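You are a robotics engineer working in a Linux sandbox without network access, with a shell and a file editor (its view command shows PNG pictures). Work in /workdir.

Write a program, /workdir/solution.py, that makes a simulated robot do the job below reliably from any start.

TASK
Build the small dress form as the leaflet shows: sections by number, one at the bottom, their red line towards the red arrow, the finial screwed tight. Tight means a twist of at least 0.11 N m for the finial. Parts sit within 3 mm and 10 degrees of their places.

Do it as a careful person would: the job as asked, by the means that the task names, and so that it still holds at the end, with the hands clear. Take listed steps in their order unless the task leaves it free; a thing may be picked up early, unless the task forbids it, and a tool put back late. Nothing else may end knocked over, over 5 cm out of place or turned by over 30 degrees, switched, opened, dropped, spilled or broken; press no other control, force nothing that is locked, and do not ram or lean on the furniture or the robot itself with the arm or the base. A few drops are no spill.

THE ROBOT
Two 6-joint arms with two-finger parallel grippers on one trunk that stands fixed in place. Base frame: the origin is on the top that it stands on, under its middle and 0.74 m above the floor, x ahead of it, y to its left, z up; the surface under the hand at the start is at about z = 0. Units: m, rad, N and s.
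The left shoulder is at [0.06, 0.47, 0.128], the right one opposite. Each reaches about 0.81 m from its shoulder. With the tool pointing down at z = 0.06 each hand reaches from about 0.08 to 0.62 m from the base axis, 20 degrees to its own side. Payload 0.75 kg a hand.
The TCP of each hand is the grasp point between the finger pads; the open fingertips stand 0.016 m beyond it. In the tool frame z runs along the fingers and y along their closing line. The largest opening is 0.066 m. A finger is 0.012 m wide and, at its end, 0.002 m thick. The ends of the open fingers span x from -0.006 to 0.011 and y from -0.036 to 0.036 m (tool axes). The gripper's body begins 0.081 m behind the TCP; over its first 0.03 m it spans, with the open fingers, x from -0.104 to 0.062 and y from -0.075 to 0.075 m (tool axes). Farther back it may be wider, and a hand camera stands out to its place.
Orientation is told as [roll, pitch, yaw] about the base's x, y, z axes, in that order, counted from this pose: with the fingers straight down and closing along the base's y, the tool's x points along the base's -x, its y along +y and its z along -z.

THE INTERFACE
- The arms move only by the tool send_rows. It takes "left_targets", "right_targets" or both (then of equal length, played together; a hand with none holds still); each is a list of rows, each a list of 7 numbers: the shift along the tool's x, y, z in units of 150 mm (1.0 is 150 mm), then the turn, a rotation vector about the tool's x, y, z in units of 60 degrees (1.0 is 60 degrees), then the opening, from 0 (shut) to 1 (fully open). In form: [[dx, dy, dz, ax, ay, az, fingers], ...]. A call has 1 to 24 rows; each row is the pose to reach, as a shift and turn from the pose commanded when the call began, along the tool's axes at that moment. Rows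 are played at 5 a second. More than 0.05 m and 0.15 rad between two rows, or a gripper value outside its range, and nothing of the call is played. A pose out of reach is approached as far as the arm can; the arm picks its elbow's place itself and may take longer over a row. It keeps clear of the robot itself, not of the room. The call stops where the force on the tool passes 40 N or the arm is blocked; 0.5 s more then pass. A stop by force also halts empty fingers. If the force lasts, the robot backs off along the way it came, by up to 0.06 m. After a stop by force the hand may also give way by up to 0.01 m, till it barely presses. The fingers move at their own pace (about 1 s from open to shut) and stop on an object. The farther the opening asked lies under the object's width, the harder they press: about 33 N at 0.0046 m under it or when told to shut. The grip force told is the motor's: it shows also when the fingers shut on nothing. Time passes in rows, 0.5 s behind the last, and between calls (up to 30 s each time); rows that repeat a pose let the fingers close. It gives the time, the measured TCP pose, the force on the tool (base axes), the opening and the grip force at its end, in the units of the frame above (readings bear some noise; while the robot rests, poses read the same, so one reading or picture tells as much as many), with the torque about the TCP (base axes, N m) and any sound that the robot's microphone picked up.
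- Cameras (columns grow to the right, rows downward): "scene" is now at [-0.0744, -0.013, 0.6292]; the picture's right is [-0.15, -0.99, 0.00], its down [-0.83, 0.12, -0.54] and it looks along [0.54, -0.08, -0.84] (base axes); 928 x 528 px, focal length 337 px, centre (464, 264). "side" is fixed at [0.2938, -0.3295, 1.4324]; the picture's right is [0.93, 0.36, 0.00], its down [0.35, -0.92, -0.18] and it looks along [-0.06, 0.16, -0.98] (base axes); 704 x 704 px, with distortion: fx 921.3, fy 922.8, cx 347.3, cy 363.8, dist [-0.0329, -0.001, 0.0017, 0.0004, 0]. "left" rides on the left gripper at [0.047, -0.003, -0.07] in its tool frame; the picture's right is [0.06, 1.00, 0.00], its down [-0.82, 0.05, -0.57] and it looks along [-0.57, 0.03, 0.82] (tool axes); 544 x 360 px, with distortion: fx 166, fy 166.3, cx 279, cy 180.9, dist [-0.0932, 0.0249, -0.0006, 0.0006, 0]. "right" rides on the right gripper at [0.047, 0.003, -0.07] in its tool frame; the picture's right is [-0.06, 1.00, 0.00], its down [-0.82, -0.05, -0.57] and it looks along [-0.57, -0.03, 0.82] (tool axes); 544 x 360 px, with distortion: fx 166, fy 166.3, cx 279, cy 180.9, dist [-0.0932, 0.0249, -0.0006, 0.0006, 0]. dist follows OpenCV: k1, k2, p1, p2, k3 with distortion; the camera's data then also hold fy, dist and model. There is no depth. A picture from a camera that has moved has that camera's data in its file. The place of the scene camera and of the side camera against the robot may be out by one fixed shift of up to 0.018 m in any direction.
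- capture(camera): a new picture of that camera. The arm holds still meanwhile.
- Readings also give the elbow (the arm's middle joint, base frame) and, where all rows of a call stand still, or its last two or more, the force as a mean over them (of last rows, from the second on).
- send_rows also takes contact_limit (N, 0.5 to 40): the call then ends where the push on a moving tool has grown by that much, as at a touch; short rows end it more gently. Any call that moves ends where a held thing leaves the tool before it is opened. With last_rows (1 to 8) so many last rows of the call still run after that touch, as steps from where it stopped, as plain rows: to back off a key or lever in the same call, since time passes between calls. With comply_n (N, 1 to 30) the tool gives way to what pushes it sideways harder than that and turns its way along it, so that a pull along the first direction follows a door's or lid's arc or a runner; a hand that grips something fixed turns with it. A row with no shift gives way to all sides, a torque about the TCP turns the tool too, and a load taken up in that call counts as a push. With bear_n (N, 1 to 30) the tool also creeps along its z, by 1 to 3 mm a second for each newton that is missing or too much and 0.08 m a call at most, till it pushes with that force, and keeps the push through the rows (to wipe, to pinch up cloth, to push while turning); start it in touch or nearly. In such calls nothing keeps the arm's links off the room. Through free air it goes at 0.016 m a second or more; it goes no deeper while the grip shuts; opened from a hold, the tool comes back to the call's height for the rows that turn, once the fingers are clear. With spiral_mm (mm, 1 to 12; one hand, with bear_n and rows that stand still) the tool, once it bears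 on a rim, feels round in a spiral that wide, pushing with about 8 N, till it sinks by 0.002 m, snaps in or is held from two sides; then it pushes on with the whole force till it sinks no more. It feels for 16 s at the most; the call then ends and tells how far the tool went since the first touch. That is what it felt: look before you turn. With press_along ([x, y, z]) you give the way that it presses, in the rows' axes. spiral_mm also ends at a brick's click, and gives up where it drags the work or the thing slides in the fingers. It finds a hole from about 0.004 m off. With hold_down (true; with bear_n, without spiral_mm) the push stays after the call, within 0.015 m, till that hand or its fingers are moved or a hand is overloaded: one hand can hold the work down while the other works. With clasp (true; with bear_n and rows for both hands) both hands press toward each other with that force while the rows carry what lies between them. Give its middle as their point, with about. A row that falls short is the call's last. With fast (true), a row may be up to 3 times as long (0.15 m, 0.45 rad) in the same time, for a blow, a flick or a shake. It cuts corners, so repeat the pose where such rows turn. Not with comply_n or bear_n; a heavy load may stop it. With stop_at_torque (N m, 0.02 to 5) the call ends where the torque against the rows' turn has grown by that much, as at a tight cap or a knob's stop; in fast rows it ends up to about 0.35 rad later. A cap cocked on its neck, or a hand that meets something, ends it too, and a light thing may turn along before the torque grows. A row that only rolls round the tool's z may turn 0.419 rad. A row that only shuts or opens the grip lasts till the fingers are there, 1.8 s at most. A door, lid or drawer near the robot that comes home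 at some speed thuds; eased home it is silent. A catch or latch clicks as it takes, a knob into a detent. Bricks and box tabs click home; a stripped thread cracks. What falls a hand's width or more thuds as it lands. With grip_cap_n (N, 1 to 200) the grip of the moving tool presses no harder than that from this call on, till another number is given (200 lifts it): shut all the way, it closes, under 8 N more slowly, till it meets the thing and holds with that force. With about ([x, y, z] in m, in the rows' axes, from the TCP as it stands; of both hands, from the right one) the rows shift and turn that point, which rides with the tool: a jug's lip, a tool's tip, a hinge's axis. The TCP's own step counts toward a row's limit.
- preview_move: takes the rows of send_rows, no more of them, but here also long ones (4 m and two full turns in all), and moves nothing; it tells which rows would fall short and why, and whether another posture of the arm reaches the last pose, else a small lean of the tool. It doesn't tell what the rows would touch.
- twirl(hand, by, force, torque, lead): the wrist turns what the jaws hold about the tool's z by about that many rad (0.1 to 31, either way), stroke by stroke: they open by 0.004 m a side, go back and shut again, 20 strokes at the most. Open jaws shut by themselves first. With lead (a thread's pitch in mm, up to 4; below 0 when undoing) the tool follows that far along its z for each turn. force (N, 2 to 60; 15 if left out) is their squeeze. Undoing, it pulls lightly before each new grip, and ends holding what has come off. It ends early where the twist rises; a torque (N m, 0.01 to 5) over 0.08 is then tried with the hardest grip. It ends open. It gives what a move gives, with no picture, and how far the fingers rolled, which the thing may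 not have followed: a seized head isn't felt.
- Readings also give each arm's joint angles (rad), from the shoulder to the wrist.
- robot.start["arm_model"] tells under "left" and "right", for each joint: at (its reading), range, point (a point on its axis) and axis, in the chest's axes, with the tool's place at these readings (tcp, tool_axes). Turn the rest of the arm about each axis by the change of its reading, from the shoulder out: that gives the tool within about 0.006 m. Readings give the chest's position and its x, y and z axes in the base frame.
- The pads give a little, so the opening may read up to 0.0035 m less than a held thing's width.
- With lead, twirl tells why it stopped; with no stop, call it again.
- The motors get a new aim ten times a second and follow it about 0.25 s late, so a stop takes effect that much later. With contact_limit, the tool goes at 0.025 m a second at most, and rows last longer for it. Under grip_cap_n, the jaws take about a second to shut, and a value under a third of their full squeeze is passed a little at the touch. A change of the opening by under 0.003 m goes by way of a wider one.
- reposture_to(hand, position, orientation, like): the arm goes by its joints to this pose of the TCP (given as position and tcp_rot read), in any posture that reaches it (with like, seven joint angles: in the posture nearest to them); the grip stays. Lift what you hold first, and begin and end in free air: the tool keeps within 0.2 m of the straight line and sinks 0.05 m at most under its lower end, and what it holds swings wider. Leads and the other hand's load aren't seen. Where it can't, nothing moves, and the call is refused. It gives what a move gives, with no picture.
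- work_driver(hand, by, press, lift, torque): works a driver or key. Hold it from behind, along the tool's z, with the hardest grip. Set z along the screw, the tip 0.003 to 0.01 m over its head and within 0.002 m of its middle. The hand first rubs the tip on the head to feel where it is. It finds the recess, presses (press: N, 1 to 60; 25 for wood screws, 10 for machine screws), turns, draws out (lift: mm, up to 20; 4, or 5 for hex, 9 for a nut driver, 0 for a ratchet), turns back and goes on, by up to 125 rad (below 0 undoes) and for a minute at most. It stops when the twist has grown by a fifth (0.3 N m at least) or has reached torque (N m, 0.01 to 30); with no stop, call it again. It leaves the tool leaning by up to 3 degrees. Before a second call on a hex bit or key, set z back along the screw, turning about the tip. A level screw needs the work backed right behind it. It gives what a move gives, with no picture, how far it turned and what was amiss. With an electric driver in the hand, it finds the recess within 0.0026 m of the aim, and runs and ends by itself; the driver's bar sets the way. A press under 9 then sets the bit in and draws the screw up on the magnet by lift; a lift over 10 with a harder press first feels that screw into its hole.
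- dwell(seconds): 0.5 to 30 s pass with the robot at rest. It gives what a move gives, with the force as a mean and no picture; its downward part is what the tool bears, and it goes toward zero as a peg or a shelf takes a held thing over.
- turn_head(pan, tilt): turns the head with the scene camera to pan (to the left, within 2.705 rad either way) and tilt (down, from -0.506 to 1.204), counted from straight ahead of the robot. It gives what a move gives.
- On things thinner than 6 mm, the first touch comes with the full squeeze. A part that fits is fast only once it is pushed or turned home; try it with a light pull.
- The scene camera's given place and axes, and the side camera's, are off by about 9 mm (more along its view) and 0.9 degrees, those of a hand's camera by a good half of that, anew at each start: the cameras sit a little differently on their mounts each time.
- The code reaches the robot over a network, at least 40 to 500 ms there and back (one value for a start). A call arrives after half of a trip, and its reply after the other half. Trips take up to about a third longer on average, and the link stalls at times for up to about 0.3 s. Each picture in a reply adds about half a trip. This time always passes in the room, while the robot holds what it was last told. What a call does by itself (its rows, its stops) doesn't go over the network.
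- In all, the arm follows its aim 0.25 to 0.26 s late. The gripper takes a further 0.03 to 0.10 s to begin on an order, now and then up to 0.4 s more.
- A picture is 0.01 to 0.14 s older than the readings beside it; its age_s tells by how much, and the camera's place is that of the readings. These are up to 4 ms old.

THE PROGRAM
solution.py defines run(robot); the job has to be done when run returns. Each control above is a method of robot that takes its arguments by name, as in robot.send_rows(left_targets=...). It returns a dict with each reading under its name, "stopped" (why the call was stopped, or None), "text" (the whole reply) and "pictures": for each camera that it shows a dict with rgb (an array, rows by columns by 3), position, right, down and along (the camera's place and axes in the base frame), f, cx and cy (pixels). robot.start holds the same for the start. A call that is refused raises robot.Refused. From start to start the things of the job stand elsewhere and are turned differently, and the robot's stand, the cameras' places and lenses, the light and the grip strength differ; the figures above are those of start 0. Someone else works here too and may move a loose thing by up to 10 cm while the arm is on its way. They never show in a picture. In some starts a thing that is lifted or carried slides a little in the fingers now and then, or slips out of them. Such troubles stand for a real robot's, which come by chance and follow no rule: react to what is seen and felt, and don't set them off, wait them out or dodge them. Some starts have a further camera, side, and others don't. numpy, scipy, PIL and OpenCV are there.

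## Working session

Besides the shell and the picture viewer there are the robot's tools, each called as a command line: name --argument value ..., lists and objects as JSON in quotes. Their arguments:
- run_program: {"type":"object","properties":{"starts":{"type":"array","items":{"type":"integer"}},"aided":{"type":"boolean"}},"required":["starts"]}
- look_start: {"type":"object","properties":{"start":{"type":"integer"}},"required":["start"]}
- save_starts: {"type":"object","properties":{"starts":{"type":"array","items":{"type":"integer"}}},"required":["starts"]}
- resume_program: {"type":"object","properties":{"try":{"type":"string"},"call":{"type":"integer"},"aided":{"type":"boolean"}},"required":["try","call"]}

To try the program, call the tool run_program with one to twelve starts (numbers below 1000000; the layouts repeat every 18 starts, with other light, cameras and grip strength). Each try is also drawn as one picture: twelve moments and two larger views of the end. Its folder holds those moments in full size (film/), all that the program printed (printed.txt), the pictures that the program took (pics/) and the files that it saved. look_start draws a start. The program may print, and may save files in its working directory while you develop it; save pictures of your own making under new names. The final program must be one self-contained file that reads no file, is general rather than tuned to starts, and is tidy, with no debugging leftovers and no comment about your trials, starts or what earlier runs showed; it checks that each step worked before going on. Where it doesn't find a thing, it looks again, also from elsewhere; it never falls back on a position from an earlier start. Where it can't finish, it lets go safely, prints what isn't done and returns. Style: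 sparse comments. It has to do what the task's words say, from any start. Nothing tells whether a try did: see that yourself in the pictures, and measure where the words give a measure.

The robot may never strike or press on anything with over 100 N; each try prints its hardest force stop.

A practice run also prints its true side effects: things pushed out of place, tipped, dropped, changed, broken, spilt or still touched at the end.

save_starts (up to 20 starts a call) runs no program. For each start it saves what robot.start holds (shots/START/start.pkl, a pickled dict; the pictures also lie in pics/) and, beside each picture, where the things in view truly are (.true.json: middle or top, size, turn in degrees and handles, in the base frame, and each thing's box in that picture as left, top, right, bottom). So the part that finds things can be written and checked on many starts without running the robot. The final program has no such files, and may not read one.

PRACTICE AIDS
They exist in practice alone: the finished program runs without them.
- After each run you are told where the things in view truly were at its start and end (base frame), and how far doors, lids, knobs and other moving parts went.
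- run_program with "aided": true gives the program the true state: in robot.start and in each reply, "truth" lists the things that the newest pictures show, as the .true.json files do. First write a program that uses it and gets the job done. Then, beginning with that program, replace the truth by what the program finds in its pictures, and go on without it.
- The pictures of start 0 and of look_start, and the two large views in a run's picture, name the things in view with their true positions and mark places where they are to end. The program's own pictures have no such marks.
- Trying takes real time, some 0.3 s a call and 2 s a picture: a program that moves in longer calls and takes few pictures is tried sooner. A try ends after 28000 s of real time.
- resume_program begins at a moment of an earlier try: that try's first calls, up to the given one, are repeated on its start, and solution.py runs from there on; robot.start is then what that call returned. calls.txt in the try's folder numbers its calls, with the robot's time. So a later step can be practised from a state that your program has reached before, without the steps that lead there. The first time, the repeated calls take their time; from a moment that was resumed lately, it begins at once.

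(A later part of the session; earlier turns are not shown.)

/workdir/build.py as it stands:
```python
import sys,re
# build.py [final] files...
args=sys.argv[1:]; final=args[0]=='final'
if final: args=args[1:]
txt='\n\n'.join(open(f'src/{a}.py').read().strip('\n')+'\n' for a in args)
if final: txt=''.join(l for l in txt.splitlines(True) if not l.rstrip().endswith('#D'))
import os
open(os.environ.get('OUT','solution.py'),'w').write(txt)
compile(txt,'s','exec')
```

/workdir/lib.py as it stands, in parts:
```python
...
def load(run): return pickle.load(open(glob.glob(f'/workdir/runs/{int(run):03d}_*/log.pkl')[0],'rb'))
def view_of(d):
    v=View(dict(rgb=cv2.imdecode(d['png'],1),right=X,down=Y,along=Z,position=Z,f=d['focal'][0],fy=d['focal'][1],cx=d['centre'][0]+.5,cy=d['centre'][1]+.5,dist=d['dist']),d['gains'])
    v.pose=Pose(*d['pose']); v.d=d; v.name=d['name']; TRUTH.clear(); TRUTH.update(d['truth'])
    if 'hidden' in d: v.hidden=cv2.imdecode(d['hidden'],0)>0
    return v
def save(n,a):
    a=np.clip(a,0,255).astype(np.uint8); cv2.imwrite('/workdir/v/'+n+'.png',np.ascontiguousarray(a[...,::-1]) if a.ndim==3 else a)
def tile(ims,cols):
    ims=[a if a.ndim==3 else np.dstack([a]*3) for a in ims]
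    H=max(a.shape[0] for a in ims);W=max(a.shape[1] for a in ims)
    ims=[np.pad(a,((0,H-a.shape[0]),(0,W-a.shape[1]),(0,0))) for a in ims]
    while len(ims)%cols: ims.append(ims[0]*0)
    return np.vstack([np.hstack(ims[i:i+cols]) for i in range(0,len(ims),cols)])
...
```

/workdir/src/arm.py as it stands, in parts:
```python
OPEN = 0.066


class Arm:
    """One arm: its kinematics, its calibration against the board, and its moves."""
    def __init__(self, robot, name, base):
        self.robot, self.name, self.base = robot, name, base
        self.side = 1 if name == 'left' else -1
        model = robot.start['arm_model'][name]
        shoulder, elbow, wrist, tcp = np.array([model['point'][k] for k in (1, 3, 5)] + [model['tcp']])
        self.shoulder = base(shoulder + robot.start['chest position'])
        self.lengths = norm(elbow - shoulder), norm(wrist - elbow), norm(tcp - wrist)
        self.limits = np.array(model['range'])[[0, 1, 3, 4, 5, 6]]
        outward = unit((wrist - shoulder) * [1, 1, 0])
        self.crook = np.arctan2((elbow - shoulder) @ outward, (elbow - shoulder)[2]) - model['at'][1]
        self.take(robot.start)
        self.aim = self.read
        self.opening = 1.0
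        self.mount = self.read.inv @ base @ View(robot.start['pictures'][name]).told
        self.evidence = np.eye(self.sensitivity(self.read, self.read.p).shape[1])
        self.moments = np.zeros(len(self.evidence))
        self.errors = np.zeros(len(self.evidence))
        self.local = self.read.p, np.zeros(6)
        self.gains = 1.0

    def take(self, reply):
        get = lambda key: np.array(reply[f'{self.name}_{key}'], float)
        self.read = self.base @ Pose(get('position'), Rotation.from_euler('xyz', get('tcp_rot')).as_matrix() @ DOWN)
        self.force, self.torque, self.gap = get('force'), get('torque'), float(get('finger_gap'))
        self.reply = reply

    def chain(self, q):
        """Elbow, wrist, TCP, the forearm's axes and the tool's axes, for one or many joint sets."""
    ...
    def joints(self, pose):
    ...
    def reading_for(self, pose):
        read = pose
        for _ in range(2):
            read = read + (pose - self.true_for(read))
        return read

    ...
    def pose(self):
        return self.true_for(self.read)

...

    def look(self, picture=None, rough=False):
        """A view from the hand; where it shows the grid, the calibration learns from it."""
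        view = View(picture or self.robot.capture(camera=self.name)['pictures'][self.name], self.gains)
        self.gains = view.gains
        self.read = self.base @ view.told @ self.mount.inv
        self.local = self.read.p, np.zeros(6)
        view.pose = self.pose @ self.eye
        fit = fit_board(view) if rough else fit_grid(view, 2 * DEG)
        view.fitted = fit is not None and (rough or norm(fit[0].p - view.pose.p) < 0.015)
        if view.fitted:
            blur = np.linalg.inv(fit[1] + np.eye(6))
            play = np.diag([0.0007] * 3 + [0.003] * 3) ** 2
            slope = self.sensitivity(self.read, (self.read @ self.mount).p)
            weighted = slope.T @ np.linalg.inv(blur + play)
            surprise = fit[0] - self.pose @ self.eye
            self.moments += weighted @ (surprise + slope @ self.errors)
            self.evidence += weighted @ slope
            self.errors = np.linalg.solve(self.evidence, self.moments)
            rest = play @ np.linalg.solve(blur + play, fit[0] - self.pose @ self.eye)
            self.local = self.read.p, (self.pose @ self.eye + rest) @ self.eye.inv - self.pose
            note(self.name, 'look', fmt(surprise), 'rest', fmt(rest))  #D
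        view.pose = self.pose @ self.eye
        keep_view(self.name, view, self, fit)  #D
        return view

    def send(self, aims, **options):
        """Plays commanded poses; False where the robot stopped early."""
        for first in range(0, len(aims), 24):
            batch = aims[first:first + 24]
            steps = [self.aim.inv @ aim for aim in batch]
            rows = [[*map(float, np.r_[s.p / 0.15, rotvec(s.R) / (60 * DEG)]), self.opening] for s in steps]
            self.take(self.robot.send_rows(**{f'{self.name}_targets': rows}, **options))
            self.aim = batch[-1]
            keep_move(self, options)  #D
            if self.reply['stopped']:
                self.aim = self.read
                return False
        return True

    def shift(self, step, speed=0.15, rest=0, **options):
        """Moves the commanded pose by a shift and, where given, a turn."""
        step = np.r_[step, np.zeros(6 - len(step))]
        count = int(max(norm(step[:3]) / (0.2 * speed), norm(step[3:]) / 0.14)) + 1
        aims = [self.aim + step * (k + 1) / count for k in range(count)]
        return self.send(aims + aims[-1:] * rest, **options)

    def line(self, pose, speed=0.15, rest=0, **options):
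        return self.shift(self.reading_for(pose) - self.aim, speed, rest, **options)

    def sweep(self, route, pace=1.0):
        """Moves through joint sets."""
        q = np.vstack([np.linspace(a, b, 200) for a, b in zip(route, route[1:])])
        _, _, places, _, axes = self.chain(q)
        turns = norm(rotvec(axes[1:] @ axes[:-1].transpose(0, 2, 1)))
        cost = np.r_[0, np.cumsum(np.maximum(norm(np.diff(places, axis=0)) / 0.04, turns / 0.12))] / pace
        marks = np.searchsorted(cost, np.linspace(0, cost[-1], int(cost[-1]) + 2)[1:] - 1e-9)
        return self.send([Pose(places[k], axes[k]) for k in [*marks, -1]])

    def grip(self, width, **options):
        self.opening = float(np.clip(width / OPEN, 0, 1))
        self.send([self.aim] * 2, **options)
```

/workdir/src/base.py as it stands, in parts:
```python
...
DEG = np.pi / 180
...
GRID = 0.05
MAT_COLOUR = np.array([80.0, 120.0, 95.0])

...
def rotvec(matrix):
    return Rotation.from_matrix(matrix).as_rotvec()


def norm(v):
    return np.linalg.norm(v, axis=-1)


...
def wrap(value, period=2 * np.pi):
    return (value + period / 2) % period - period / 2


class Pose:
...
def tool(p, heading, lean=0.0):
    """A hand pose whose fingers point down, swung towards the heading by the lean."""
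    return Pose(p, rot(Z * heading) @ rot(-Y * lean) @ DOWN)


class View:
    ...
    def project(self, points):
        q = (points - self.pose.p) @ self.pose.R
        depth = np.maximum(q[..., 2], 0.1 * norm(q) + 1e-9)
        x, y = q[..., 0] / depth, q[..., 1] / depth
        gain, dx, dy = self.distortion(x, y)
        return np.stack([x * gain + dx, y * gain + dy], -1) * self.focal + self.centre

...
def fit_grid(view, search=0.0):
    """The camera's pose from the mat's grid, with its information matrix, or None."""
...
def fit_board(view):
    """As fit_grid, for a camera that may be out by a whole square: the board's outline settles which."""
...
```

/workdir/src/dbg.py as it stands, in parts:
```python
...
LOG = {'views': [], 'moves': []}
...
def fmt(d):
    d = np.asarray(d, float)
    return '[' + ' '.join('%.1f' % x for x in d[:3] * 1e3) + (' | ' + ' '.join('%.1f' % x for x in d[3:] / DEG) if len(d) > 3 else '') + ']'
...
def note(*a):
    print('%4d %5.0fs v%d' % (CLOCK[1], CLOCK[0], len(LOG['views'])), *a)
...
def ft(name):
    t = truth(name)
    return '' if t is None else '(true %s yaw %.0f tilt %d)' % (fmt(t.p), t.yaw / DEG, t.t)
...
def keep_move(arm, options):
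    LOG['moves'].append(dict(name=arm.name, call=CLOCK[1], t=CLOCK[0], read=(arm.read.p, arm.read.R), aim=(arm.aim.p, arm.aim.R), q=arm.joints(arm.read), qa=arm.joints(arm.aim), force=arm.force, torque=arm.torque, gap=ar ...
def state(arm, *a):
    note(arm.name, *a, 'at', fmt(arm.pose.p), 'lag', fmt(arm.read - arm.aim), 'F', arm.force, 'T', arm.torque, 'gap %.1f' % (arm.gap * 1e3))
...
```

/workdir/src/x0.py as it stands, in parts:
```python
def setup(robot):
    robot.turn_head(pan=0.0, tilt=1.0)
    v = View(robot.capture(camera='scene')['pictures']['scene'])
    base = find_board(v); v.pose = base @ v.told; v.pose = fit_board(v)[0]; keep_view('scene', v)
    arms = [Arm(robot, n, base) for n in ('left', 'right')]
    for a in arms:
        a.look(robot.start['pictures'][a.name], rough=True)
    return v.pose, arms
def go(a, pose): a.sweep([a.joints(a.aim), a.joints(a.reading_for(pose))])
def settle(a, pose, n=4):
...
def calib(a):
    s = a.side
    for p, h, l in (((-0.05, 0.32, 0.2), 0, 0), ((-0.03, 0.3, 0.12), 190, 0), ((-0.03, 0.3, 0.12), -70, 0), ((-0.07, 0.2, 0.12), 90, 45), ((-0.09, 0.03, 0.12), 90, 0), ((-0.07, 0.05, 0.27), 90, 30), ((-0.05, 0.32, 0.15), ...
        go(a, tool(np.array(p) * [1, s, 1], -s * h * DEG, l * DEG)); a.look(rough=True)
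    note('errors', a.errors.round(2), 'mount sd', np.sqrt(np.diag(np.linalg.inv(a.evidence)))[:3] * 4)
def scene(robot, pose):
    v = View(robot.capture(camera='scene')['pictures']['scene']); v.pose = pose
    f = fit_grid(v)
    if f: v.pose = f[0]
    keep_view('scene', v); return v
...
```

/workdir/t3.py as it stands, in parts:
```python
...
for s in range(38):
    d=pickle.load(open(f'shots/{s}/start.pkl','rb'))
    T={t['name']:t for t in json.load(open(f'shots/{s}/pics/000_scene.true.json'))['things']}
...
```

View /workdir/v/a.png

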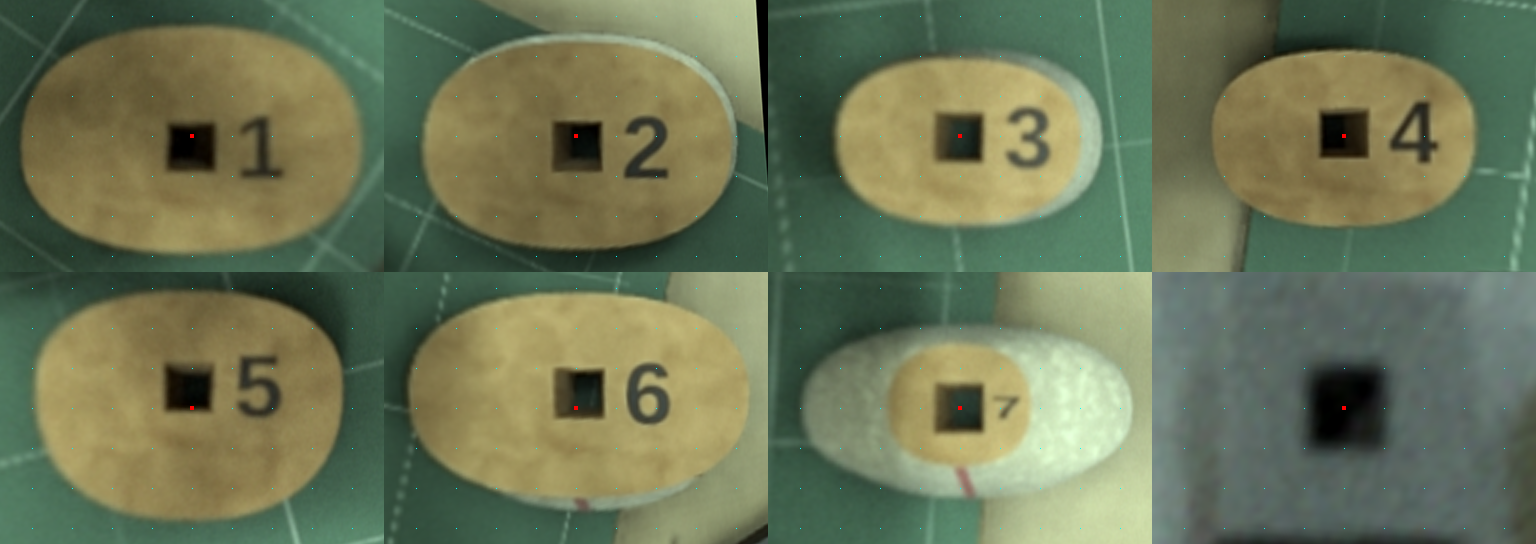

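View /workdir/v/b.png

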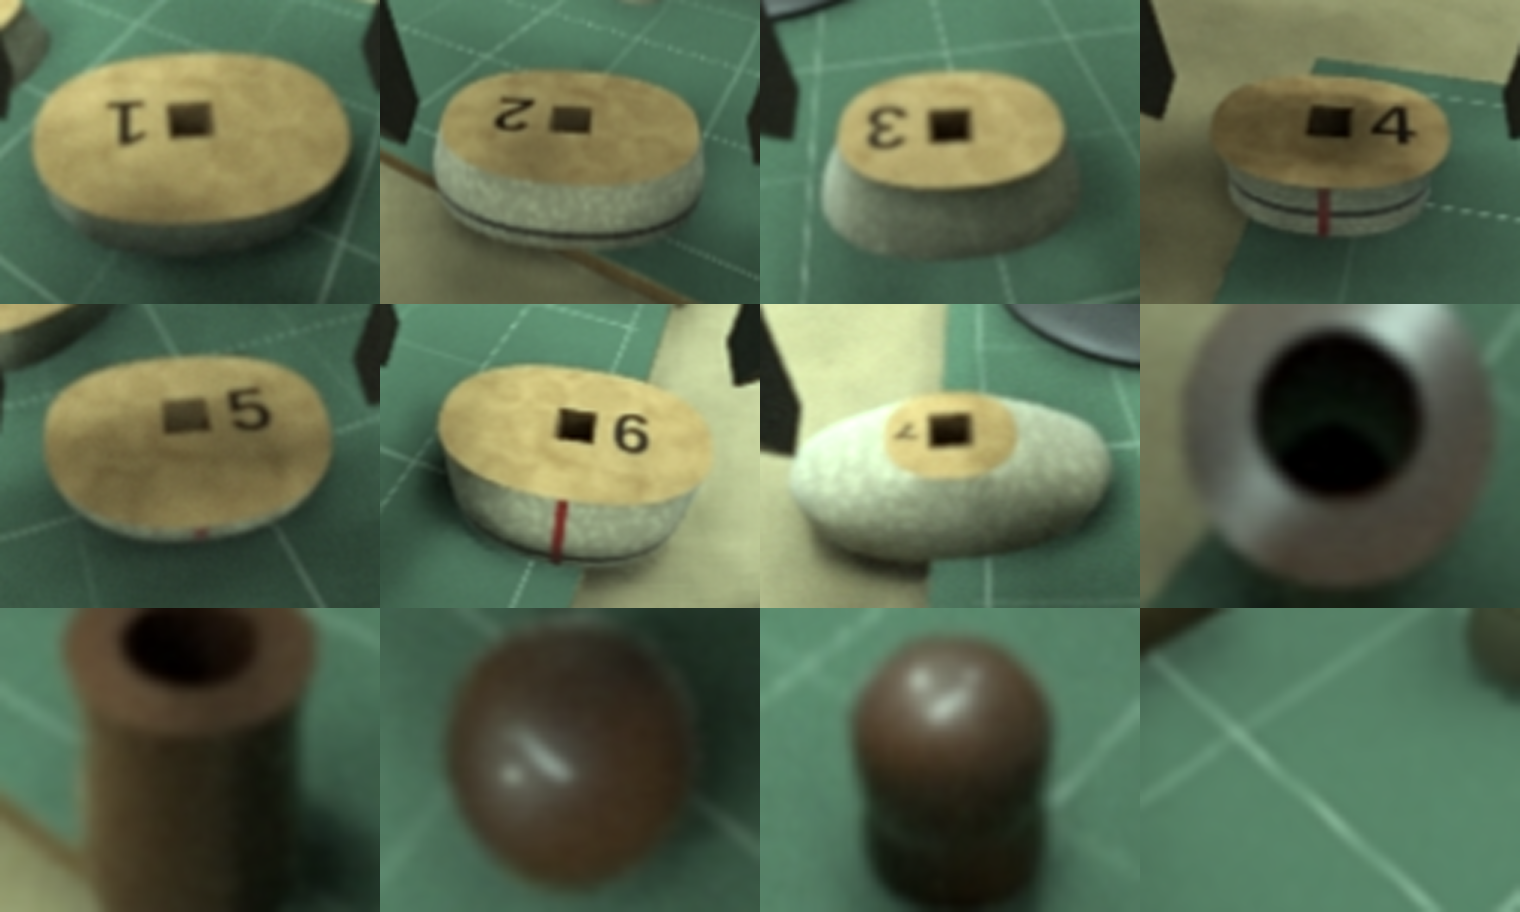

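```bash
cd /workdir
python3 - <<'EOF'
import pickle,numpy as np,cv2
c=[]
for s in range(38):
    d=pickle.load(open(f'shots/{s}/start.pkl','rb'))
    for k in ('scene','left','right'):
        a=cv2.GaussianBlur(d['pictures'][k]['rgb'].astype(np.float32),(0,0),1); g=(np.log(a+8)@[-1.2,2,-.8]>.33)&(a[...,1]>25); m=np.median(a[g],0); c.append([*(m/m[1]*120),m[1],g.sum()])
print(np.percentile(c,[0,10,50,90,100],axis=0).round(0))
s=open('src/arm.py').read()
a=s.index("    def send(self")
s=s[:a]+'''    def send(self, aims, **options):
        """Plays commanded poses; False where the robot stopped early."""
        for first in range(0, len(aims), 24):
            batch = aims[first:first + 24]
            steps = [self.aim.inv @ aim for aim in batch]
            rows = [[*map(float, np.r_[s.p / 0.15, rotvec(s.R) / (60 * DEG)]), self.opening] for s in steps]
            self.take(self.robot.send_rows(**{f'{self.name}_targets': rows}, **options))
            self.aim = batch[-1]
            keep_move(self, options)  #D
            astray = norm(self.aim.p - self.read.p) > 0.025 or 'out of reach' in self.reply['text']
            if self.reply['stopped'] or astray or 'bear_n' in options:
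                self.aim, self.lead = self.read, np.zeros(6)
                return False
        return True

    def follow(self, path, rest=0, **options):
        """Moves through joint sets, the aim leading each joint by its friction's dead band."""
        at = self.joints(self.read)
        offset = wrap(self.joints(self.aim) - at) - self.lead
        aims = []
        for q in path:
            moves = np.abs(q - at) > 0.0009
            self.lead = np.where(moves, np.sign(q - at) * DEAD_BAND, self.lead)
            at = np.where(moves, q, at)
            aims.append(at + offset + self.lead)
        _, _, places, _, axes = self.chain(aims + aims[-1:] * rest)
        return self.send(list(map(Pose, places, axes)), **options)

    def line(self, pose, speed=0.15, **options):
        step = self.reading_for(pose) - self.read
        count = int(max(norm(step[:3]) / (0.2 * speed), norm(step[3:]) / 0.1)) + 1
        return self.follow([self.joints(self.read + step * (k + 1) / count) for k in range(count)], **options)

    def settle(self, pose, within=0.0008, speed=0.15):
        for _ in range(4):
            if not self.line(pose, speed):
                return False
            note(self.name, '  settle', fmt(self.pose - pose))  #D
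            if norm((pose - self.pose) * [1, 1, 0.5, 0.04, 0.04, 0.04]) < within:
                break
        return True

    def sweep(self, route):
        q = np.vstack([np.linspace(a, b, 400) for a, b in zip(route, route[1:])])
        _, _, places, _, axes = self.chain(q)
        turns = norm(rotvec(axes[1:] @ axes[:-1].transpose(0, 2, 1)))
        cost = np.r_[0, np.cumsum(np.maximum(norm(np.diff(places, axis=0)) / 0.03, turns / 0.1))]
        return self.follow(q[np.searchsorted(cost, np.linspace(0, cost[-1], int(cost[-1]) + 2)[1:] - 1e-9)])

    def grip(self, width, **options):
        self.opening = float(np.clip(width / OPEN, 0, 1))
        self.send([self.aim] * 2, **options)
'''
s=s.replace("OPEN = 0.066\n","OPEN = 0.066\nDEAD_BAND = np.array([2.5, 9, 7, 3.5, 3.5, 4]) / 1000\n").replace("        self.aim = self.read\n        self.opening","        self.aim, self.lead = self.read, np.zeros(6)\n        self.opening")
s=s.replace("picture=None, rough=False","picture=None, search=2 * DEG").replace("fit_board(view) if rough else fit_grid(view, 2 * DEG)","fit_grid(view, search) if self.moments.any() else fit_board(view)").replace("(rough or norm","(search > 2 * DEG or norm")
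open('src/arm.py','w').write(s)
s=open('src/x0.py').read()
s=s.replace("rough=True","search=6 * DEG").replace("a.joints(a.aim)","a.joints(a.read)")
open('src/x0.py','w').write(s)
EOF
sed -i 's/\[80.0, 120.0, 95.0\]/[87.0, 120.0, 94.0]/' src/base.py
cat > src/x1.py <<'EOF'
LEAN = 56 * DEG
def tr(robot, n):
    return ft(n)
def main(robot):
    sp, (L, R) = setup(robot)
    go(R, tool((-0.05, -0.32, 0.2), 0))
    calib(L); calib(R)
    g = tool((0.07, 0.16, 0.085), -90 * DEG, LEAN)
    g = g + g.R @ [-0.002, 0, -0.004]
    go(L, g + [0, 0.04, 0.02]); L.grip(0.035); L.look(); L.settle(g); L.look(); L.grip(0); state(L, 'gripped', ft('pole')); L.look()
    L.line(g + Z * 0.055, 0.05); state(L, 'lifted', ft('pole')); L.look()
    f = g + [-0.12, -0.16, 0.055]
    L.line(f); L.look(); L.settle(f + [0, 0, -0.015]); L.look(); scene(robot, sp); state(L, 'over', ft('pole'))
    go(R, tool((-0.05, -0.045, 0.085), 90 * DEG, 45 * DEG)); R.look()
    go(R, tool((-0.05, -0.0, 0.055), 90 * DEG, 50 * DEG)); R.look()
    go(R, tool((-0.05, -0.045, 0.085), 90 * DEG, 45 * DEG))
    L.line(f + [0, 0, -0.05], 0.02, contact_limit=4); state(L, 'touch', ft('pole'), ft('foot')); L.look(); R.look()
    down = (L.pose.R.T @ -Z).tolist()
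    L.send([L.aim] * 2, bear_n=10, spiral_mm=4, press_along=down); state(L, 'spiral', ft('pole'), ft('foot')); L.look(); R.look()
    L.send([L.aim] * 10, bear_n=15, press_along=down); state(L, 'bear', ft('pole'), ft('foot')); L.look()
    L.grip(0.03); L.look(); scene(robot, sp); state(L, 'open', ft('pole'), ft('foot'))
EOF
python3 build.py base dbg arm x0 x1
```

```text
[[   88.   120.    89.    84. 17556.]
 [   92.   120.    93.    97. 31722.]
 [   96.   120.    97.   115. 41592.]
 [  100.   120.   102.   140. 55821.]
 [  104.   120.   107.   165. 68524.]]
```

run_program --starts '[8]' --aided true

```text
start 8: the program ran to its end; ended at 142 s after 73 calls; force stops 0; side effects: none; picture: runs/007_start8/film.png
truly, at the start (base frame, m): wooden spacer middle [0.201, -0.324, 0.029], turned 134.0 degrees; thigh section middle [0.355, -0.205, 0.02], turned 125.0 degrees; hip section middle [0.214, 0.233, 0.02], turned 115.0 degrees; belly section middle [0.349, -0.107, 0.02], turned 173.0 degrees; waist section middle [0.411, 0.461, 0.02], turned -82.0 degrees; rib section middle [0.257, -0.234, 0.02], turned -105.0 degrees; bust section middle [0.206, 0.386, 0.02], turned -168.0 degrees; shoulder section middle [0.197, -0.064, 0.02], turned -176.0 degrees; neck piece middle [0.352, 0.269, 0.018], turned -51.0 degrees; square pole middle [0.402, 0.21, 0.133], turned -90.0 degrees; finial middle [0.349, -0.311, 0.025], turned 42.0 degrees; form foot middle [0.282, 0.05, 0.026], turned -90.0 degrees; dress form kit board middle [0.332, 0.05, 0.022], turned -90.0 degrees
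truly, at the end (base frame, m): wooden spacer middle [0.201, -0.324, 0.029], turned 134.0 degrees; thigh section middle [0.355, -0.205, 0.02], turned 125.0 degrees; hip section middle [0.214, 0.233, 0.02], turned 115.0 degrees; belly section middle [0.349, -0.107, 0.02], turned 172.0 degrees; waist section middle [0.411, 0.461, 0.02], turned -82.0 degrees; rib section middle [0.257, -0.234, 0.02], turned -105.0 degrees; bust section middle [0.206, 0.386, 0.02], turned -168.0 degrees; shoulder section middle [0.197, -0.063, 0.02], turned -176.0 degrees; neck piece middle [0.352, 0.269, 0.018], turned -51.0 degrees; square pole middle [0.223, -0.016, 0.014], turned -101.0 degrees; finial middle [0.349, -0.311, 0.025], turned 42.0 degrees; form foot middle [0.282, 0.05, 0.026], turned -90.0 degrees; dress form kit board middle [0.332, 0.05, 0.022], turned -90.0 degrees; dress form leaflet middle [0.62, -0.019, 0.133], turned -91.0 degrees
ettle [1.0 0.9 -1.9 | 0.3 0.2 0.3]
  54   106s v22 left   settle [-2.0 -0.6 -2.1 | 0.3 0.1 -0.1]
  55   107s v22 left   settle [1.1 1.4 -1.1 | 0.1 0.0 -0.0]
  56   107s v22 left look [-0.1 -0.3 -0.2 | 0.0 -0.0 -0.1] rest [-0.1 -0.2 -0.1 | 0.0 -0.0 -0.1]
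  57   107s v24 left over (true [-50.0 3.0 171.0] yaw -90 tilt 0) at [-49.1 5.2 127.9] lag [-0.5 1.2 -8.9 | 1.2 0.5 -0.2] F [ 4.2 -6.9 -6.2] T [ 0.08 -0.2   0.26] gap 9.2
  59   111s v24 right look [-0.1 -0.5 0.3 | -0.0 -0.0 -0.1] rest [-0.1 -0.2 0.3 | 0.0 -0.0 -0.1]
  61   113s v25 right look [-0.2 0.0 0.2 | -0.3 -0.1 0.2] rest [-0.1 0.1 0.2 | -0.2 -0.1 0.1]
  63   116s v26    >> send_rows {'contact_limit': 4} stopped in row 3 (left hand): the force on the tool changed by as much as was asked; the commanded pose now lies on the row's line, as far along as the tool got
  63   116s v26 left touch (true [-49.0 3.0 169.0] yaw -90 tilt 1) (true [-50.0 0.0 26.0] yaw -90 tilt 0) at [-48.2 3.5 127.0] lag [0.0 0.0 0.0 | 0.0 0.0 0.0] F [ 0.6 -0.1 -3.4] T [-0.03 -0.03  0.1 ] gap 9.2
  64   116s v26 left look [-0.1 -0.3 -0.2 | 0.0 -0.0 -0.1] rest [-0.1 -0.2 -0.2 | 0.0 -0.0 -0.1]
  65   116s v27 right look [-0.2 -0.0 0.3 | 0.0 0.0 -0.1] rest [-0.1 -0.0 0.2 | 0.0 0.0 -0.1]
  66   135s v28    >> send_rows {'bear_n': 10, 'spiral_mm': 4, 'press_along': [0.828228454226288, -0.003943337744021885, 0.5603767283688457]} the left tool went since the first touch: [-0.0021, 0.0013, -0.0032]
  66   135s v28 left spiral (true [-51.0 2.0 166.0] yaw -88 tilt 3) (true [-50.0 0.0 26.0] yaw -90 tilt 0) at [-47.9 2.4 121.1] lag [0.0 0.0 0.0 | 0.0 0.0 0.0] F [ 0.2 -3.4  9.5] T [-0.16 -0.19  0.21] gap 9.2
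  67   135s v28 left look [-0.4 -0.5 -0.2 | 0.1 -0.1 -0.0] rest [-0.3 -0.3 -0.2 | 0.1 -0.1 -0.1]
  68   135s v29 right look [0.0 -0.3 0.2 | 0.0 0.0 -0.1] rest [0.0 -0.2 0.2 | 0.0 0.0 -0.1]
  69   139s v30 left bear (true [-48.0 0.0 166.0] yaw -88 tilt 2) (true [-50.0 0.0 26.0] yaw -90 tilt 0) at [-46.8 1.4 120.6] lag [0.0 0.0 0.0 | 0.0 0.0 0.0] F [-0.5  0.1 16.5] T [ 0.15 -0.15  0.08] gap 9.2
  70   139s v30 left look [-0.4 -0.6 0.0 | 0.1 -0.1 -0.0] rest [-0.3 -0.4 -0.0 | 0.1 -0.1 -0.0]
  71   141s v31    >> send_rows {} heard: thud
  72   141s v31 left look [-0.4 0.7 -0.4 | -0.2 -0.1 -0.0] rest [-0.4 0.6 -0.3 | -0.1 -0.1 0.0]
  73   141s v33 left open (true [-109.0 -66.0 14.0] yaw -101 tilt 90) (true [-50.0 0.0 26.0] yaw -90 tilt 0) at [-50.2 9.5 101.7] lag [-2.9 7.5 -18.5 | 2.3 0.7 -0.5] F [ 0.5 -0.7  3.7] T [-0.06  0.11 -0.27] gap 30.2
```

```bash
cd /workdir; cut -c1-330 runs/007_start8/printed.txt | head -42
```

```text
   2     1s v1 left look [12.3 0.8 -0.2 | -5.2 1.8 3.1] rest [0.0 0.0 0.1 | -0.0 0.0 0.0]
   2     1s v2 right look [42.1 9.8 -3.7 | -0.1 1.2 -1.7] rest [0.0 0.1 0.0 | 0.0 0.0 -0.0]
   5     6s v3 left look [0.6 -2.2 0.1 | 0.0 0.2 0.1] rest [0.0 -0.3 0.2 | 0.0 0.0 0.0]
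   8    16s v4 left look [8.1 3.7 -0.1 | -0.7 0.2 0.0] rest [0.3 -0.4 0.1 | -0.1 0.1 -0.1]
  11    27s v5 left look [0.2 -1.7 0.0 | 0.4 0.3 0.0] rest [0.1 -0.9 -0.0 | 0.2 0.2 0.0]
  14    35s v6 left look [-1.4 3.5 -0.5 | 0.1 0.6 0.0] rest [0.1 0.2 0.1 | -0.0 -0.0 -0.0]
  16    39s v7 left look [2.3 -1.3 -0.1 | 0.1 0.0 -0.0] rest [0.4 -0.6 -0.1 | -0.0 -0.0 -0.0]
  18    41s v8 left look [1.3 1.8 -1.3 | -0.4 0.1 -0.0] rest [0.4 0.4 -0.4 | -0.2 0.0 0.1]
  20    45s v9 left look [0.9 -0.5 0.2 | 0.1 0.1 -0.1] rest [0.5 -0.3 0.1 | 0.0 0.0 -0.1]
  20    45s v10 errors [ 0.73 -0.47  0.28 -0.21 -0.15 -0.15  0.73  0.11 -0.45  1.39 -0.22  0.46
 -2.76 -0.73 -0.93 -0.09 -0.51 -0.04 -0.44] mount sd [0.30827035 0.44497265 0.64596434]
  22    46s v10 right look [-2.6 -9.7 -2.1 | 0.2 -0.3 0.0] rest [-0.0 -0.1 -0.1 | 0.0 -0.1 0.0]
  25    55s v11 right look [-8.4 -5.9 0.2 | -1.2 -0.0 0.1] rest [0.0 -0.1 0.1 | -0.1 -0.0 -0.0]
  28    67s v12 right look [2.0 -1.0 0.4 | 0.3 0.3 0.1] rest [0.6 -0.2 0.3 | 0.1 0.1 0.1]
  31    75s v13 right look [-0.6 1.9 0.8 | -0.1 0.2 0.3] rest [-0.1 0.2 0.2 | -0.1 0.1 0.0]
  33    79s v14 right look [-0.5 -0.9 0.6 | 0.2 0.0 -0.1] rest [-0.1 -0.4 -0.1 | 0.0 0.1 -0.1]
  35    81s v15 right look [-0.2 -1.8 -1.7 | 0.5 -0.1 0.1] rest [-0.0 -0.0 -0.5 | 0.2 0.0 0.0]
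  37    85s v16 right look [0.6 0.3 0.3 | -0.0 0.2 -0.1] rest [0.3 0.1 0.2 | -0.0 0.1 -0.1]
  37    85s v17 errors [-1.57  0.77  0.69 -1.85  0.06  0.22  2.   -0.06  0.12  0.65 -0.1   0.11
 -0.32  0.47  1.46  0.03  0.32  0.12 -0.27] mount sd [0.31473676 0.45871756 0.66198488]
  40    90s v17 left look [-1.0 0.0 -1.6 | -0.1 0.1 -0.1] rest [-0.5 -0.1 -0.8 | -0.1 0.0 -0.1]
  41    92s v18 left   settle [-2.0 -3.5 0.5 | -0.2 -0.2 -0.8]
  42    93s v18 left   settle [0.4 1.0 -3.1 | 0.3 0.2 0.6]
  43    94s v18 left   settle [1.2 0.4 0.7 | 0.0 -0.4 -0.1]
  44    95s v18 left   settle [-0.4 -0.2 0.4 | 0.1 0.3 0.1]
  45    95s v18 left look [-0.7 -0.8 -0.7 | -0.1 -0.1 -0.1] rest [-0.6 -0.5 -0.5 | -0.0 -0.1 -0.0]
  46    97s v19 left gripped (true [69.0 160.0 133.0] yaw -90 tilt 0) at [68.9 161.2 89.7] lag [0.2 -0.9 -4.0 | 0.0 0.7 -0.0] F [ 7.1 -2.   0.2] T [-0.24  0.16 -0.12] gap 9.2
  47    97s v19 left look [-0.6 -0.5 -0.4 | -0.0 -0.1 -0.0] rest [-0.5 -0.4 -0.3 | -0.0 -0.1 -0.0]
  48   100s v20 left lifted (true [70.0 160.0 184.0] yaw -90 tilt 1) at [70.5 161.0 141.9] lag [-0.4 -0.3 -9.8 | 0.6 1.3 0.3] F [ 1.1 -1.7 -7.2] T [ 0.   -0.19  0.29] gap 9.2
  49   100s v20 left look [-0.5 -0.5 -0.6 | 0.1 0.0 -0.1] rest [-0.4 -0.4 -0.5 | 0.1 0.0 -0.0]
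  51   102s v21 left look [-0.2 -0.8 -0.4 | 0.1 -0.0 -0.1] rest [-0.1 -0.5 -0.4 | 0.1 0.0 -0.1]
  52   104s v22 left   settle [-0.8 -0.6 1.6 | -0.2 -0.4 -0.2]
  53   105s v22 left   settle [1.0 0.9 -1.9 | 0.3 0.2 0.3]
  54   106s v22 left   settle [-2.0 -0.6 -2.1 | 0.3 0.1 -0.1]
  55   107s v22 left   settle [1.1 1.4 -1.1 | 0.1 0.0 -0.0]
  56   107s v22 left look [-0.1 -0.3 -0.2 | 0.0 -0.0 -0.1] rest [-0.1 -0.2 -0.1 | 0.0 -0.0 -0.1]
  57   107s v24 left over (true [-50.0 3.0 171.0] yaw -90 tilt 0) at [-49.1 5.2 127.9] lag [-0.5 1.2 -8.9 | 1.2 0.5 -0.2] F [ 4.2 -6.9 -6.2] T [ 0.08 -0.2   0.26] gap 9.2
  59   111s v24 right look [-0.1 -0.5 0.3 | -0.0 -0.0 -0.1] rest [-0.1 -0.2 0.3 | 0.0 -0.0 -0.1]
  61   113s v25 right look [-0.2 0.0 0.2 | -0.3 -0.1 0.2] rest [-0.1 0.1 0.2 | -0.2 -0.1 0.1]
  63   116s v26    >> send_rows {'contact_limit': 4} stopped in row 3 (left hand): the force on the tool changed by as much as was asked; the commanded pose now lies on the row's line, as far along as the tool got
  63   116s v26 left touch (true [-49.0 3.0 169.0] yaw -90 tilt 1) (true [-50.0 0.0 26.0] yaw -90 tilt 0) at [-48.2 3.5 127.0] lag [0.0 0.0 0.0 | 0.0 0.0 0.0] F [ 0.6 -0.1 -3.4] T [-0.03 -0.03  0.1 ] gap 9.2
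  64   116s v26 left look [-0.1 -0.3 -0.2 | 0.0 -0.0 -0.1] rest [-0.1 -0.2 -0.2 | 0.0 -0.0 -0.1]
```

```bash
cd /workdir; sed -i 's/\[87.0, 120.0, 94.0\]/[96.0, 120.0, 97.0]/' src/base.py; cat >> lib.py <<'EOF'
def crop(v,p,r,size=380,gamma=1,pts=None):
    u=v.project(np.array(p,float)); k=size/(2*r)
    im=cv2.warpAffine(v.rgb,np.array([[k,0,size/2-k*u[0]],[0,k,size/2-k*u[1]]]),(size,size),flags=cv2.INTER_CUBIC)
    im=(np.clip(im,0,255)/255)**gamma*255
    if pts is not None:
        for q in (v.project(pts)-u)*k+size/2:
            if np.abs(q).max()<5000: cv2.circle(im,(int(round(q[0])),int(round(q[1]))),1,(255,0,255),-1)
    return np.ascontiguousarray(im[::-1,::-1]) if v.name!='scene' else im
EOF
cat > t5.py <<'EOF'
from lib import *
V=load(7)['views']
save('a',tile([crop(view_of(V[i]),(-.05,0,.048),r,380,.6) for i,r in ((21,45),(22,45),(23,25),(24,30),(25,40),(26,45),(28,45),(29,30))],4))
EOF
python3 t5.py
```

```text
(no output)
```

View /workdir/v/a.png

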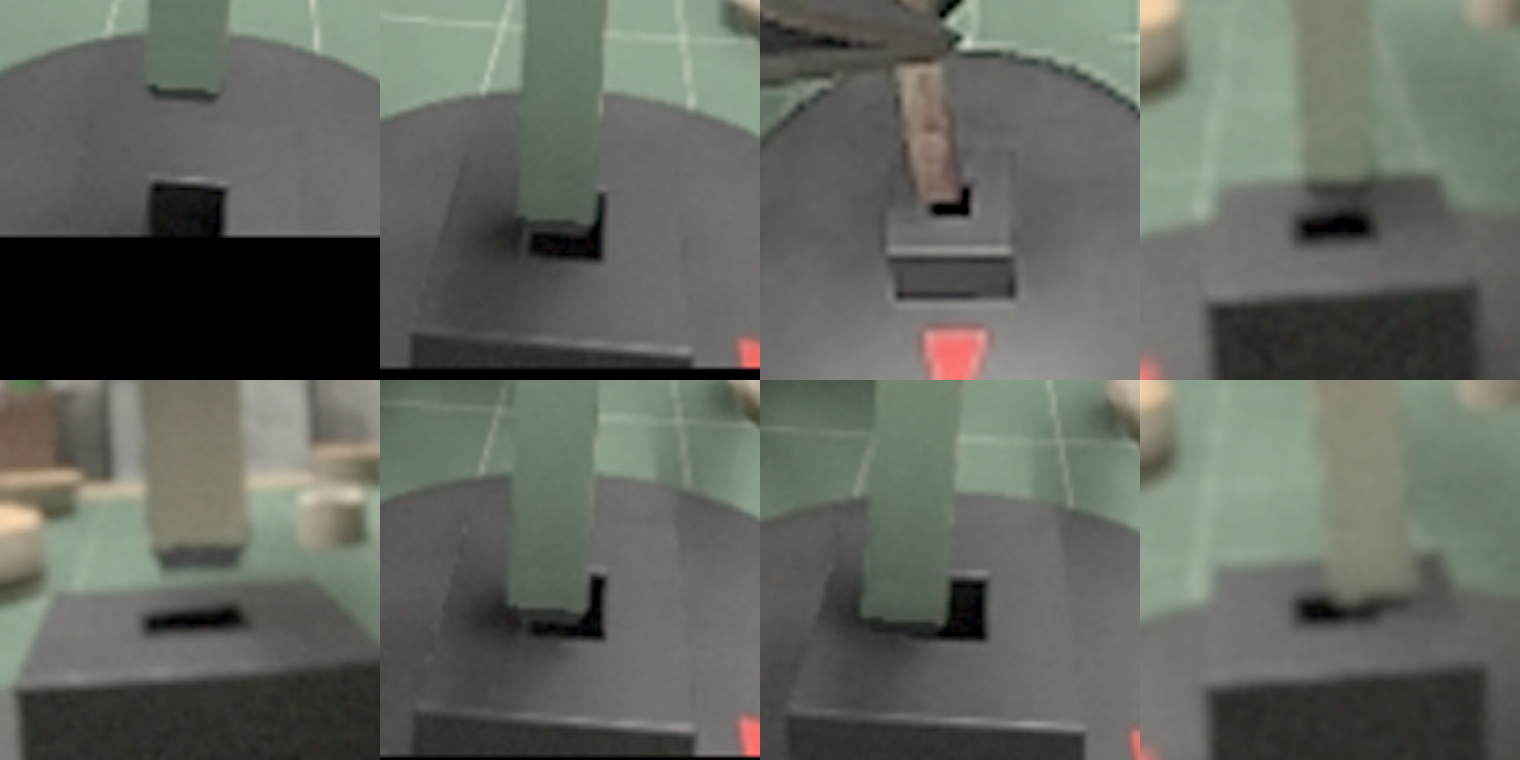

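```bash
cd /workdir; cat > src/x1.py <<'EOF'
def main(robot):
    for n in ('left', 'right'):
        a = Arm(robot, n, Pose())
        go(a, tool((0.28, 0.32 * a.side, 0.25), 0))
        go(a, tool((0.25, 0.06 * a.side, 0.14), -a.side * 90 * DEG, 56 * DEG))
        q0 = a.joints(a.aim); r0 = a.joints(a.read); out = []
        sg = np.array([1, 1, -1, 1, 1, 1])
        seq = [0, -30] + list(range(-27, 16, 3)) + [15, 15] + list(range(12, -28, -3)) + [-27, 10, 10, -20, -20, 0, 0, 20, 20, 0, 0]
        for c in seq:
            _, _, p, _, R = a.chain(q0 + sg * c / 1000)
            a.send([Pose(p, R)]); out.append([c, *((a.joints(a.read) - r0) * sg * 1e3)])
        LOG[n] = np.array(out)
EOF
python3 build.py base dbg arm x0 x1
```

```text
(no output)
```

run_program --starts '[8,3,22]' --aided true

```text
start 8: the program ran to its end; ended at 105 s after 92 calls; force stops 0; side effects: none; picture: runs/008_start8/film.png
truly, at the start (base frame, m): wooden spacer middle [0.201, -0.324, 0.029], turned 134.0 degrees; thigh section middle [0.355, -0.205, 0.02], turned 125.0 degrees; hip section middle [0.214, 0.233, 0.02], turned 115.0 degrees; belly section middle [0.349, -0.107, 0.02], turned 173.0 degrees; waist section middle [0.411, 0.461, 0.02], turned -82.0 degrees; rib section middle [0.257, -0.234, 0.02], turned -105.0 degrees; bust section middle [0.206, 0.386, 0.02], turned -168.0 degrees; shoulder section middle [0.197, -0.064, 0.02], turned -176.0 degrees; neck piece middle [0.352, 0.269, 0.018], turned -51.0 degrees; square pole middle [0.402, 0.21, 0.133], turned -90.0 degrees; finial middle [0.349, -0.311, 0.025], turned 42.0 degrees; form foot middle [0.282, 0.05, 0.026], turned -90.0 degrees; dress form kit board middle [0.332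, 0.05, 0.022], turned -90.0 degrees
truly, at the end (base frame, m): wooden spacer middle [0.201, -0.324, 0.029], turned 134.0 degrees; thigh section middle [0.355, -0.205, 0.02], turned 125.0 degrees; hip section middle [0.214, 0.233, 0.02], turned 115.0 degrees; belly section middle [0.349, -0.107, 0.02], turned 173.0 degrees; waist section middle [0.411, 0.461, 0.02], turned -82.0 degrees; rib section middle [0.257, -0.234, 0.02], turned -105.0 degrees; bust section middle [0.206, 0.386, 0.02], turned -168.0 degrees; shoulder section middle [0.197, -0.064, 0.02], turned -176.0 degrees; neck piece middle [0.352, 0.269, 0.018], turned -51.0 degrees; square pole middle [0.402, 0.21, 0.133], turned -90.0 degrees; finial middle [0.349, -0.311, 0.025], turned 42.0 degrees; form foot middle [0.282, 0.05, 0.026], turned -90.0 degrees; dress form kit board middle [0.332, 0.05, 0.022], turned -90.0 degrees; dress form leaflet middle [0.62, -0.019, 0.133], turned -91.0 degrees

start 3: the program ran to its end; ended at 81 s after 92 calls; force stops 0; side effects: none; picture: runs/008_start3/film.png
truly, at the start (base frame, m): wooden spacer middle [0.345, -0.291, 0.029], turned -141.0 degrees; thigh section middle [0.381, -0.203, 0.02], turned 120.0 degrees; hip section middle [0.307, 0.157, 0.02], turned -131.0 degrees; belly section middle [0.437, -0.092, 0.02], turned 69.0 degrees; waist section middle [0.483, 0.303, 0.018], turned -175.0 degrees; rib section middle [0.238, -0.262, 0.02], turned -164.0 degrees; bust section middle [0.242, 0.327, 0.02], turned 26.0 degrees; shoulder section middle [0.255, -0.163, 0.02], turned -38.0 degrees; neck piece middle [0.167, 0.031, 0.009], turned 3.0 degrees; square pole middle [0.402, 0.16, 0.133], turned -90.0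 degrees; finial middle [0.412, -0.455, 0.014], turned 0.0 degrees; form foot middle [0.282, 0.0, 0.026], turned -90.0 degrees; dress form kit board middle [0.332, 0.0, 0.022], turned -90.0 degrees; dress form leaflet middle [0.606, -0.071, 0.133], turned -91.0 degrees
truly, at the end (base frame, m): wooden spacer middle [0.345, -0.291, 0.029], turned -141.0 degrees; thigh section middle [0.381, -0.203, 0.02], turned 120.0 degrees; hip section middle [0.307, 0.157, 0.02], turned -131.0 degrees; belly section middle [0.437, -0.092, 0.02], turned 69.0 degrees; waist section middle [0.483, 0.303, 0.018], turned -175.0 degrees; rib section middle [0.238, -0.262, 0.02], turned -164.0 degrees; bust section middle [0.242, 0.327, 0.02], turned 26.0 degrees; shoulder section middle [0.255, -0.163, 0.02], turned -38.0 degrees; neck piece middle [0.167, 0.031, 0.009], turned 3.0 degrees; square pole middle [0.402, 0.16, 0.133], turned -90.0 degrees; finial middle [0.412, -0.455, 0.014], turned 0.0 degrees; form foot middle [0.282, 0.0, 0.026], turned -90.0 degrees; dress form kit board middle [0.332, 0.0, 0.022], turned -90.0 degrees; dress form leaflet middle [0.606, -0.071, 0.133], turned -91.0 degrees

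start 22: the program ran to its end; ended at 103 s after 92 calls; force stops 0; side effects: none; picture: runs/008_start22/film.png
truly, at the start (base frame, m): wooden spacer middle [0.25, -0.413, 0.029], turned -22.0 degrees; thigh section middle [0.391, -0.229, 0.02], turned -99.0 degrees; hip section middle [0.242, 0.184, 0.02], turned 10.0 degrees; belly section middle [0.403, -0.038, 0.02], turned -68.0 degrees; waist section middle [0.386, 0.248, 0.02], turned -96.0 degrees; rib section middle [0.254, -0.277, 0.02], turned 22.0 degrees; bust section middle [0.347, 0.39, 0.02], turned 21.0 degrees; shoulder section middle [0.22, -0.163, 0.02], turned 154.0 degrees; neck piece middle [0.43, 0.387, 0.018], turned -21.0 degrees; square pole middle [0.402, 0.16, 0.133], turned -90.0 degrees; finial middle [0.493, -0.321, 0.014], turned 90.0 degrees; form foot middle [0.282, 0.0, 0.026], turned -90.0 degrees; dress form kit board middle [0.332, 0.0, 0.022], turned -90.0 degrees; dress form leaflet middle [0.607, -0.019, 0.133], turned -94.0 degrees
truly, at the end (base frame, m): wooden spacer middle [0.25, -0.413, 0.029], turned -22.0 degrees; thigh section middle [0.391, -0.229, 0.02], turned -99.0 degrees; hip section middle [0.242, 0.184, 0.02], turned 10.0 degrees; belly section middle [0.403, -0.038, 0.02], turned -68.0 degrees; waist section middle [0.386, 0.248, 0.02], turned -96.0 degrees; rib section middle [0.254, -0.277, 0.02], turned 22.0 degrees; bust section middle [0.347, 0.39, 0.02], turned 21.0 degrees; shoulder section middle [0.22, -0.163, 0.02], turned 154.0 degrees; neck piece middle [0.43, 0.387, 0.018], turned -21.0 degrees; square pole middle [0.402, 0.16, 0.133], turned -90.0 degrees; finial middle [0.493, -0.321, 0.014], turned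 90.0 degrees; form foot middle [0.282, 0.0, 0.026], turned -90.0 degrees; dress form kit board middle [0.332, 0.0, 0.022], turned -90.0 degrees; dress form leaflet middle [0.607, -0.019, 0.133], turned -94.0 degrees
```

```bash
cd /workdir; ls runs; python3 -c "import matplotlib" ; cat > t5.py <<'EOF'
from lib import *
ims=[]
for r in (8,9,10):
  for n in ('left','right'):
    D=load(r)[n]
    for j in range(6):
        im=np.full((170,250,3),255,np.uint8)
        for g in range(-30,31,10): cv2.line(im,(0,85-int(g*2.5)),(250,85-int(g*2.5)),(225,225,225))
        for col,c in ((0,(150,150,150)),(j+1,(255,0,0))):
            P=np.c_[np.arange(len(D))*5.6,85-D[:,col]*2.5].astype(np.int32); cv2.polylines(im,[P],False,c)
            for p in P: cv2.circle(im,tuple(map(int,p)),1,c,-1)
        ims.append(im)
save('a',tile(ims,6))
EOF
python3 t5.py
```

```text
002_start7
003_start7
004_start2
006_start8
007_start8
008_start22
008_start3
008_start8Traceback (most recent call last):
  File "<string>", line 1, in <module>
    import matplotlib
ModuleNotFoundError: No module named 'matplotlib'
Traceback (most recent call last):
  File "/workdir/t5.py", line 5, in <module>
    D=load(r)[n]
      ~~~~^^^
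  File "/workdir/lib.py", line 6, in load
    def load(run): return pickle.load(open(glob.glob(f'/workdir/runs/{int(run):03d}_*/log.pkl')[0],'rb'))
                                           ~~~~~~~~~~~~~~~~~~~~~~~~~~~~~~~~~~~~~~~~~~~~~~~~~~~~^^^
IndexError: list index out of range
```

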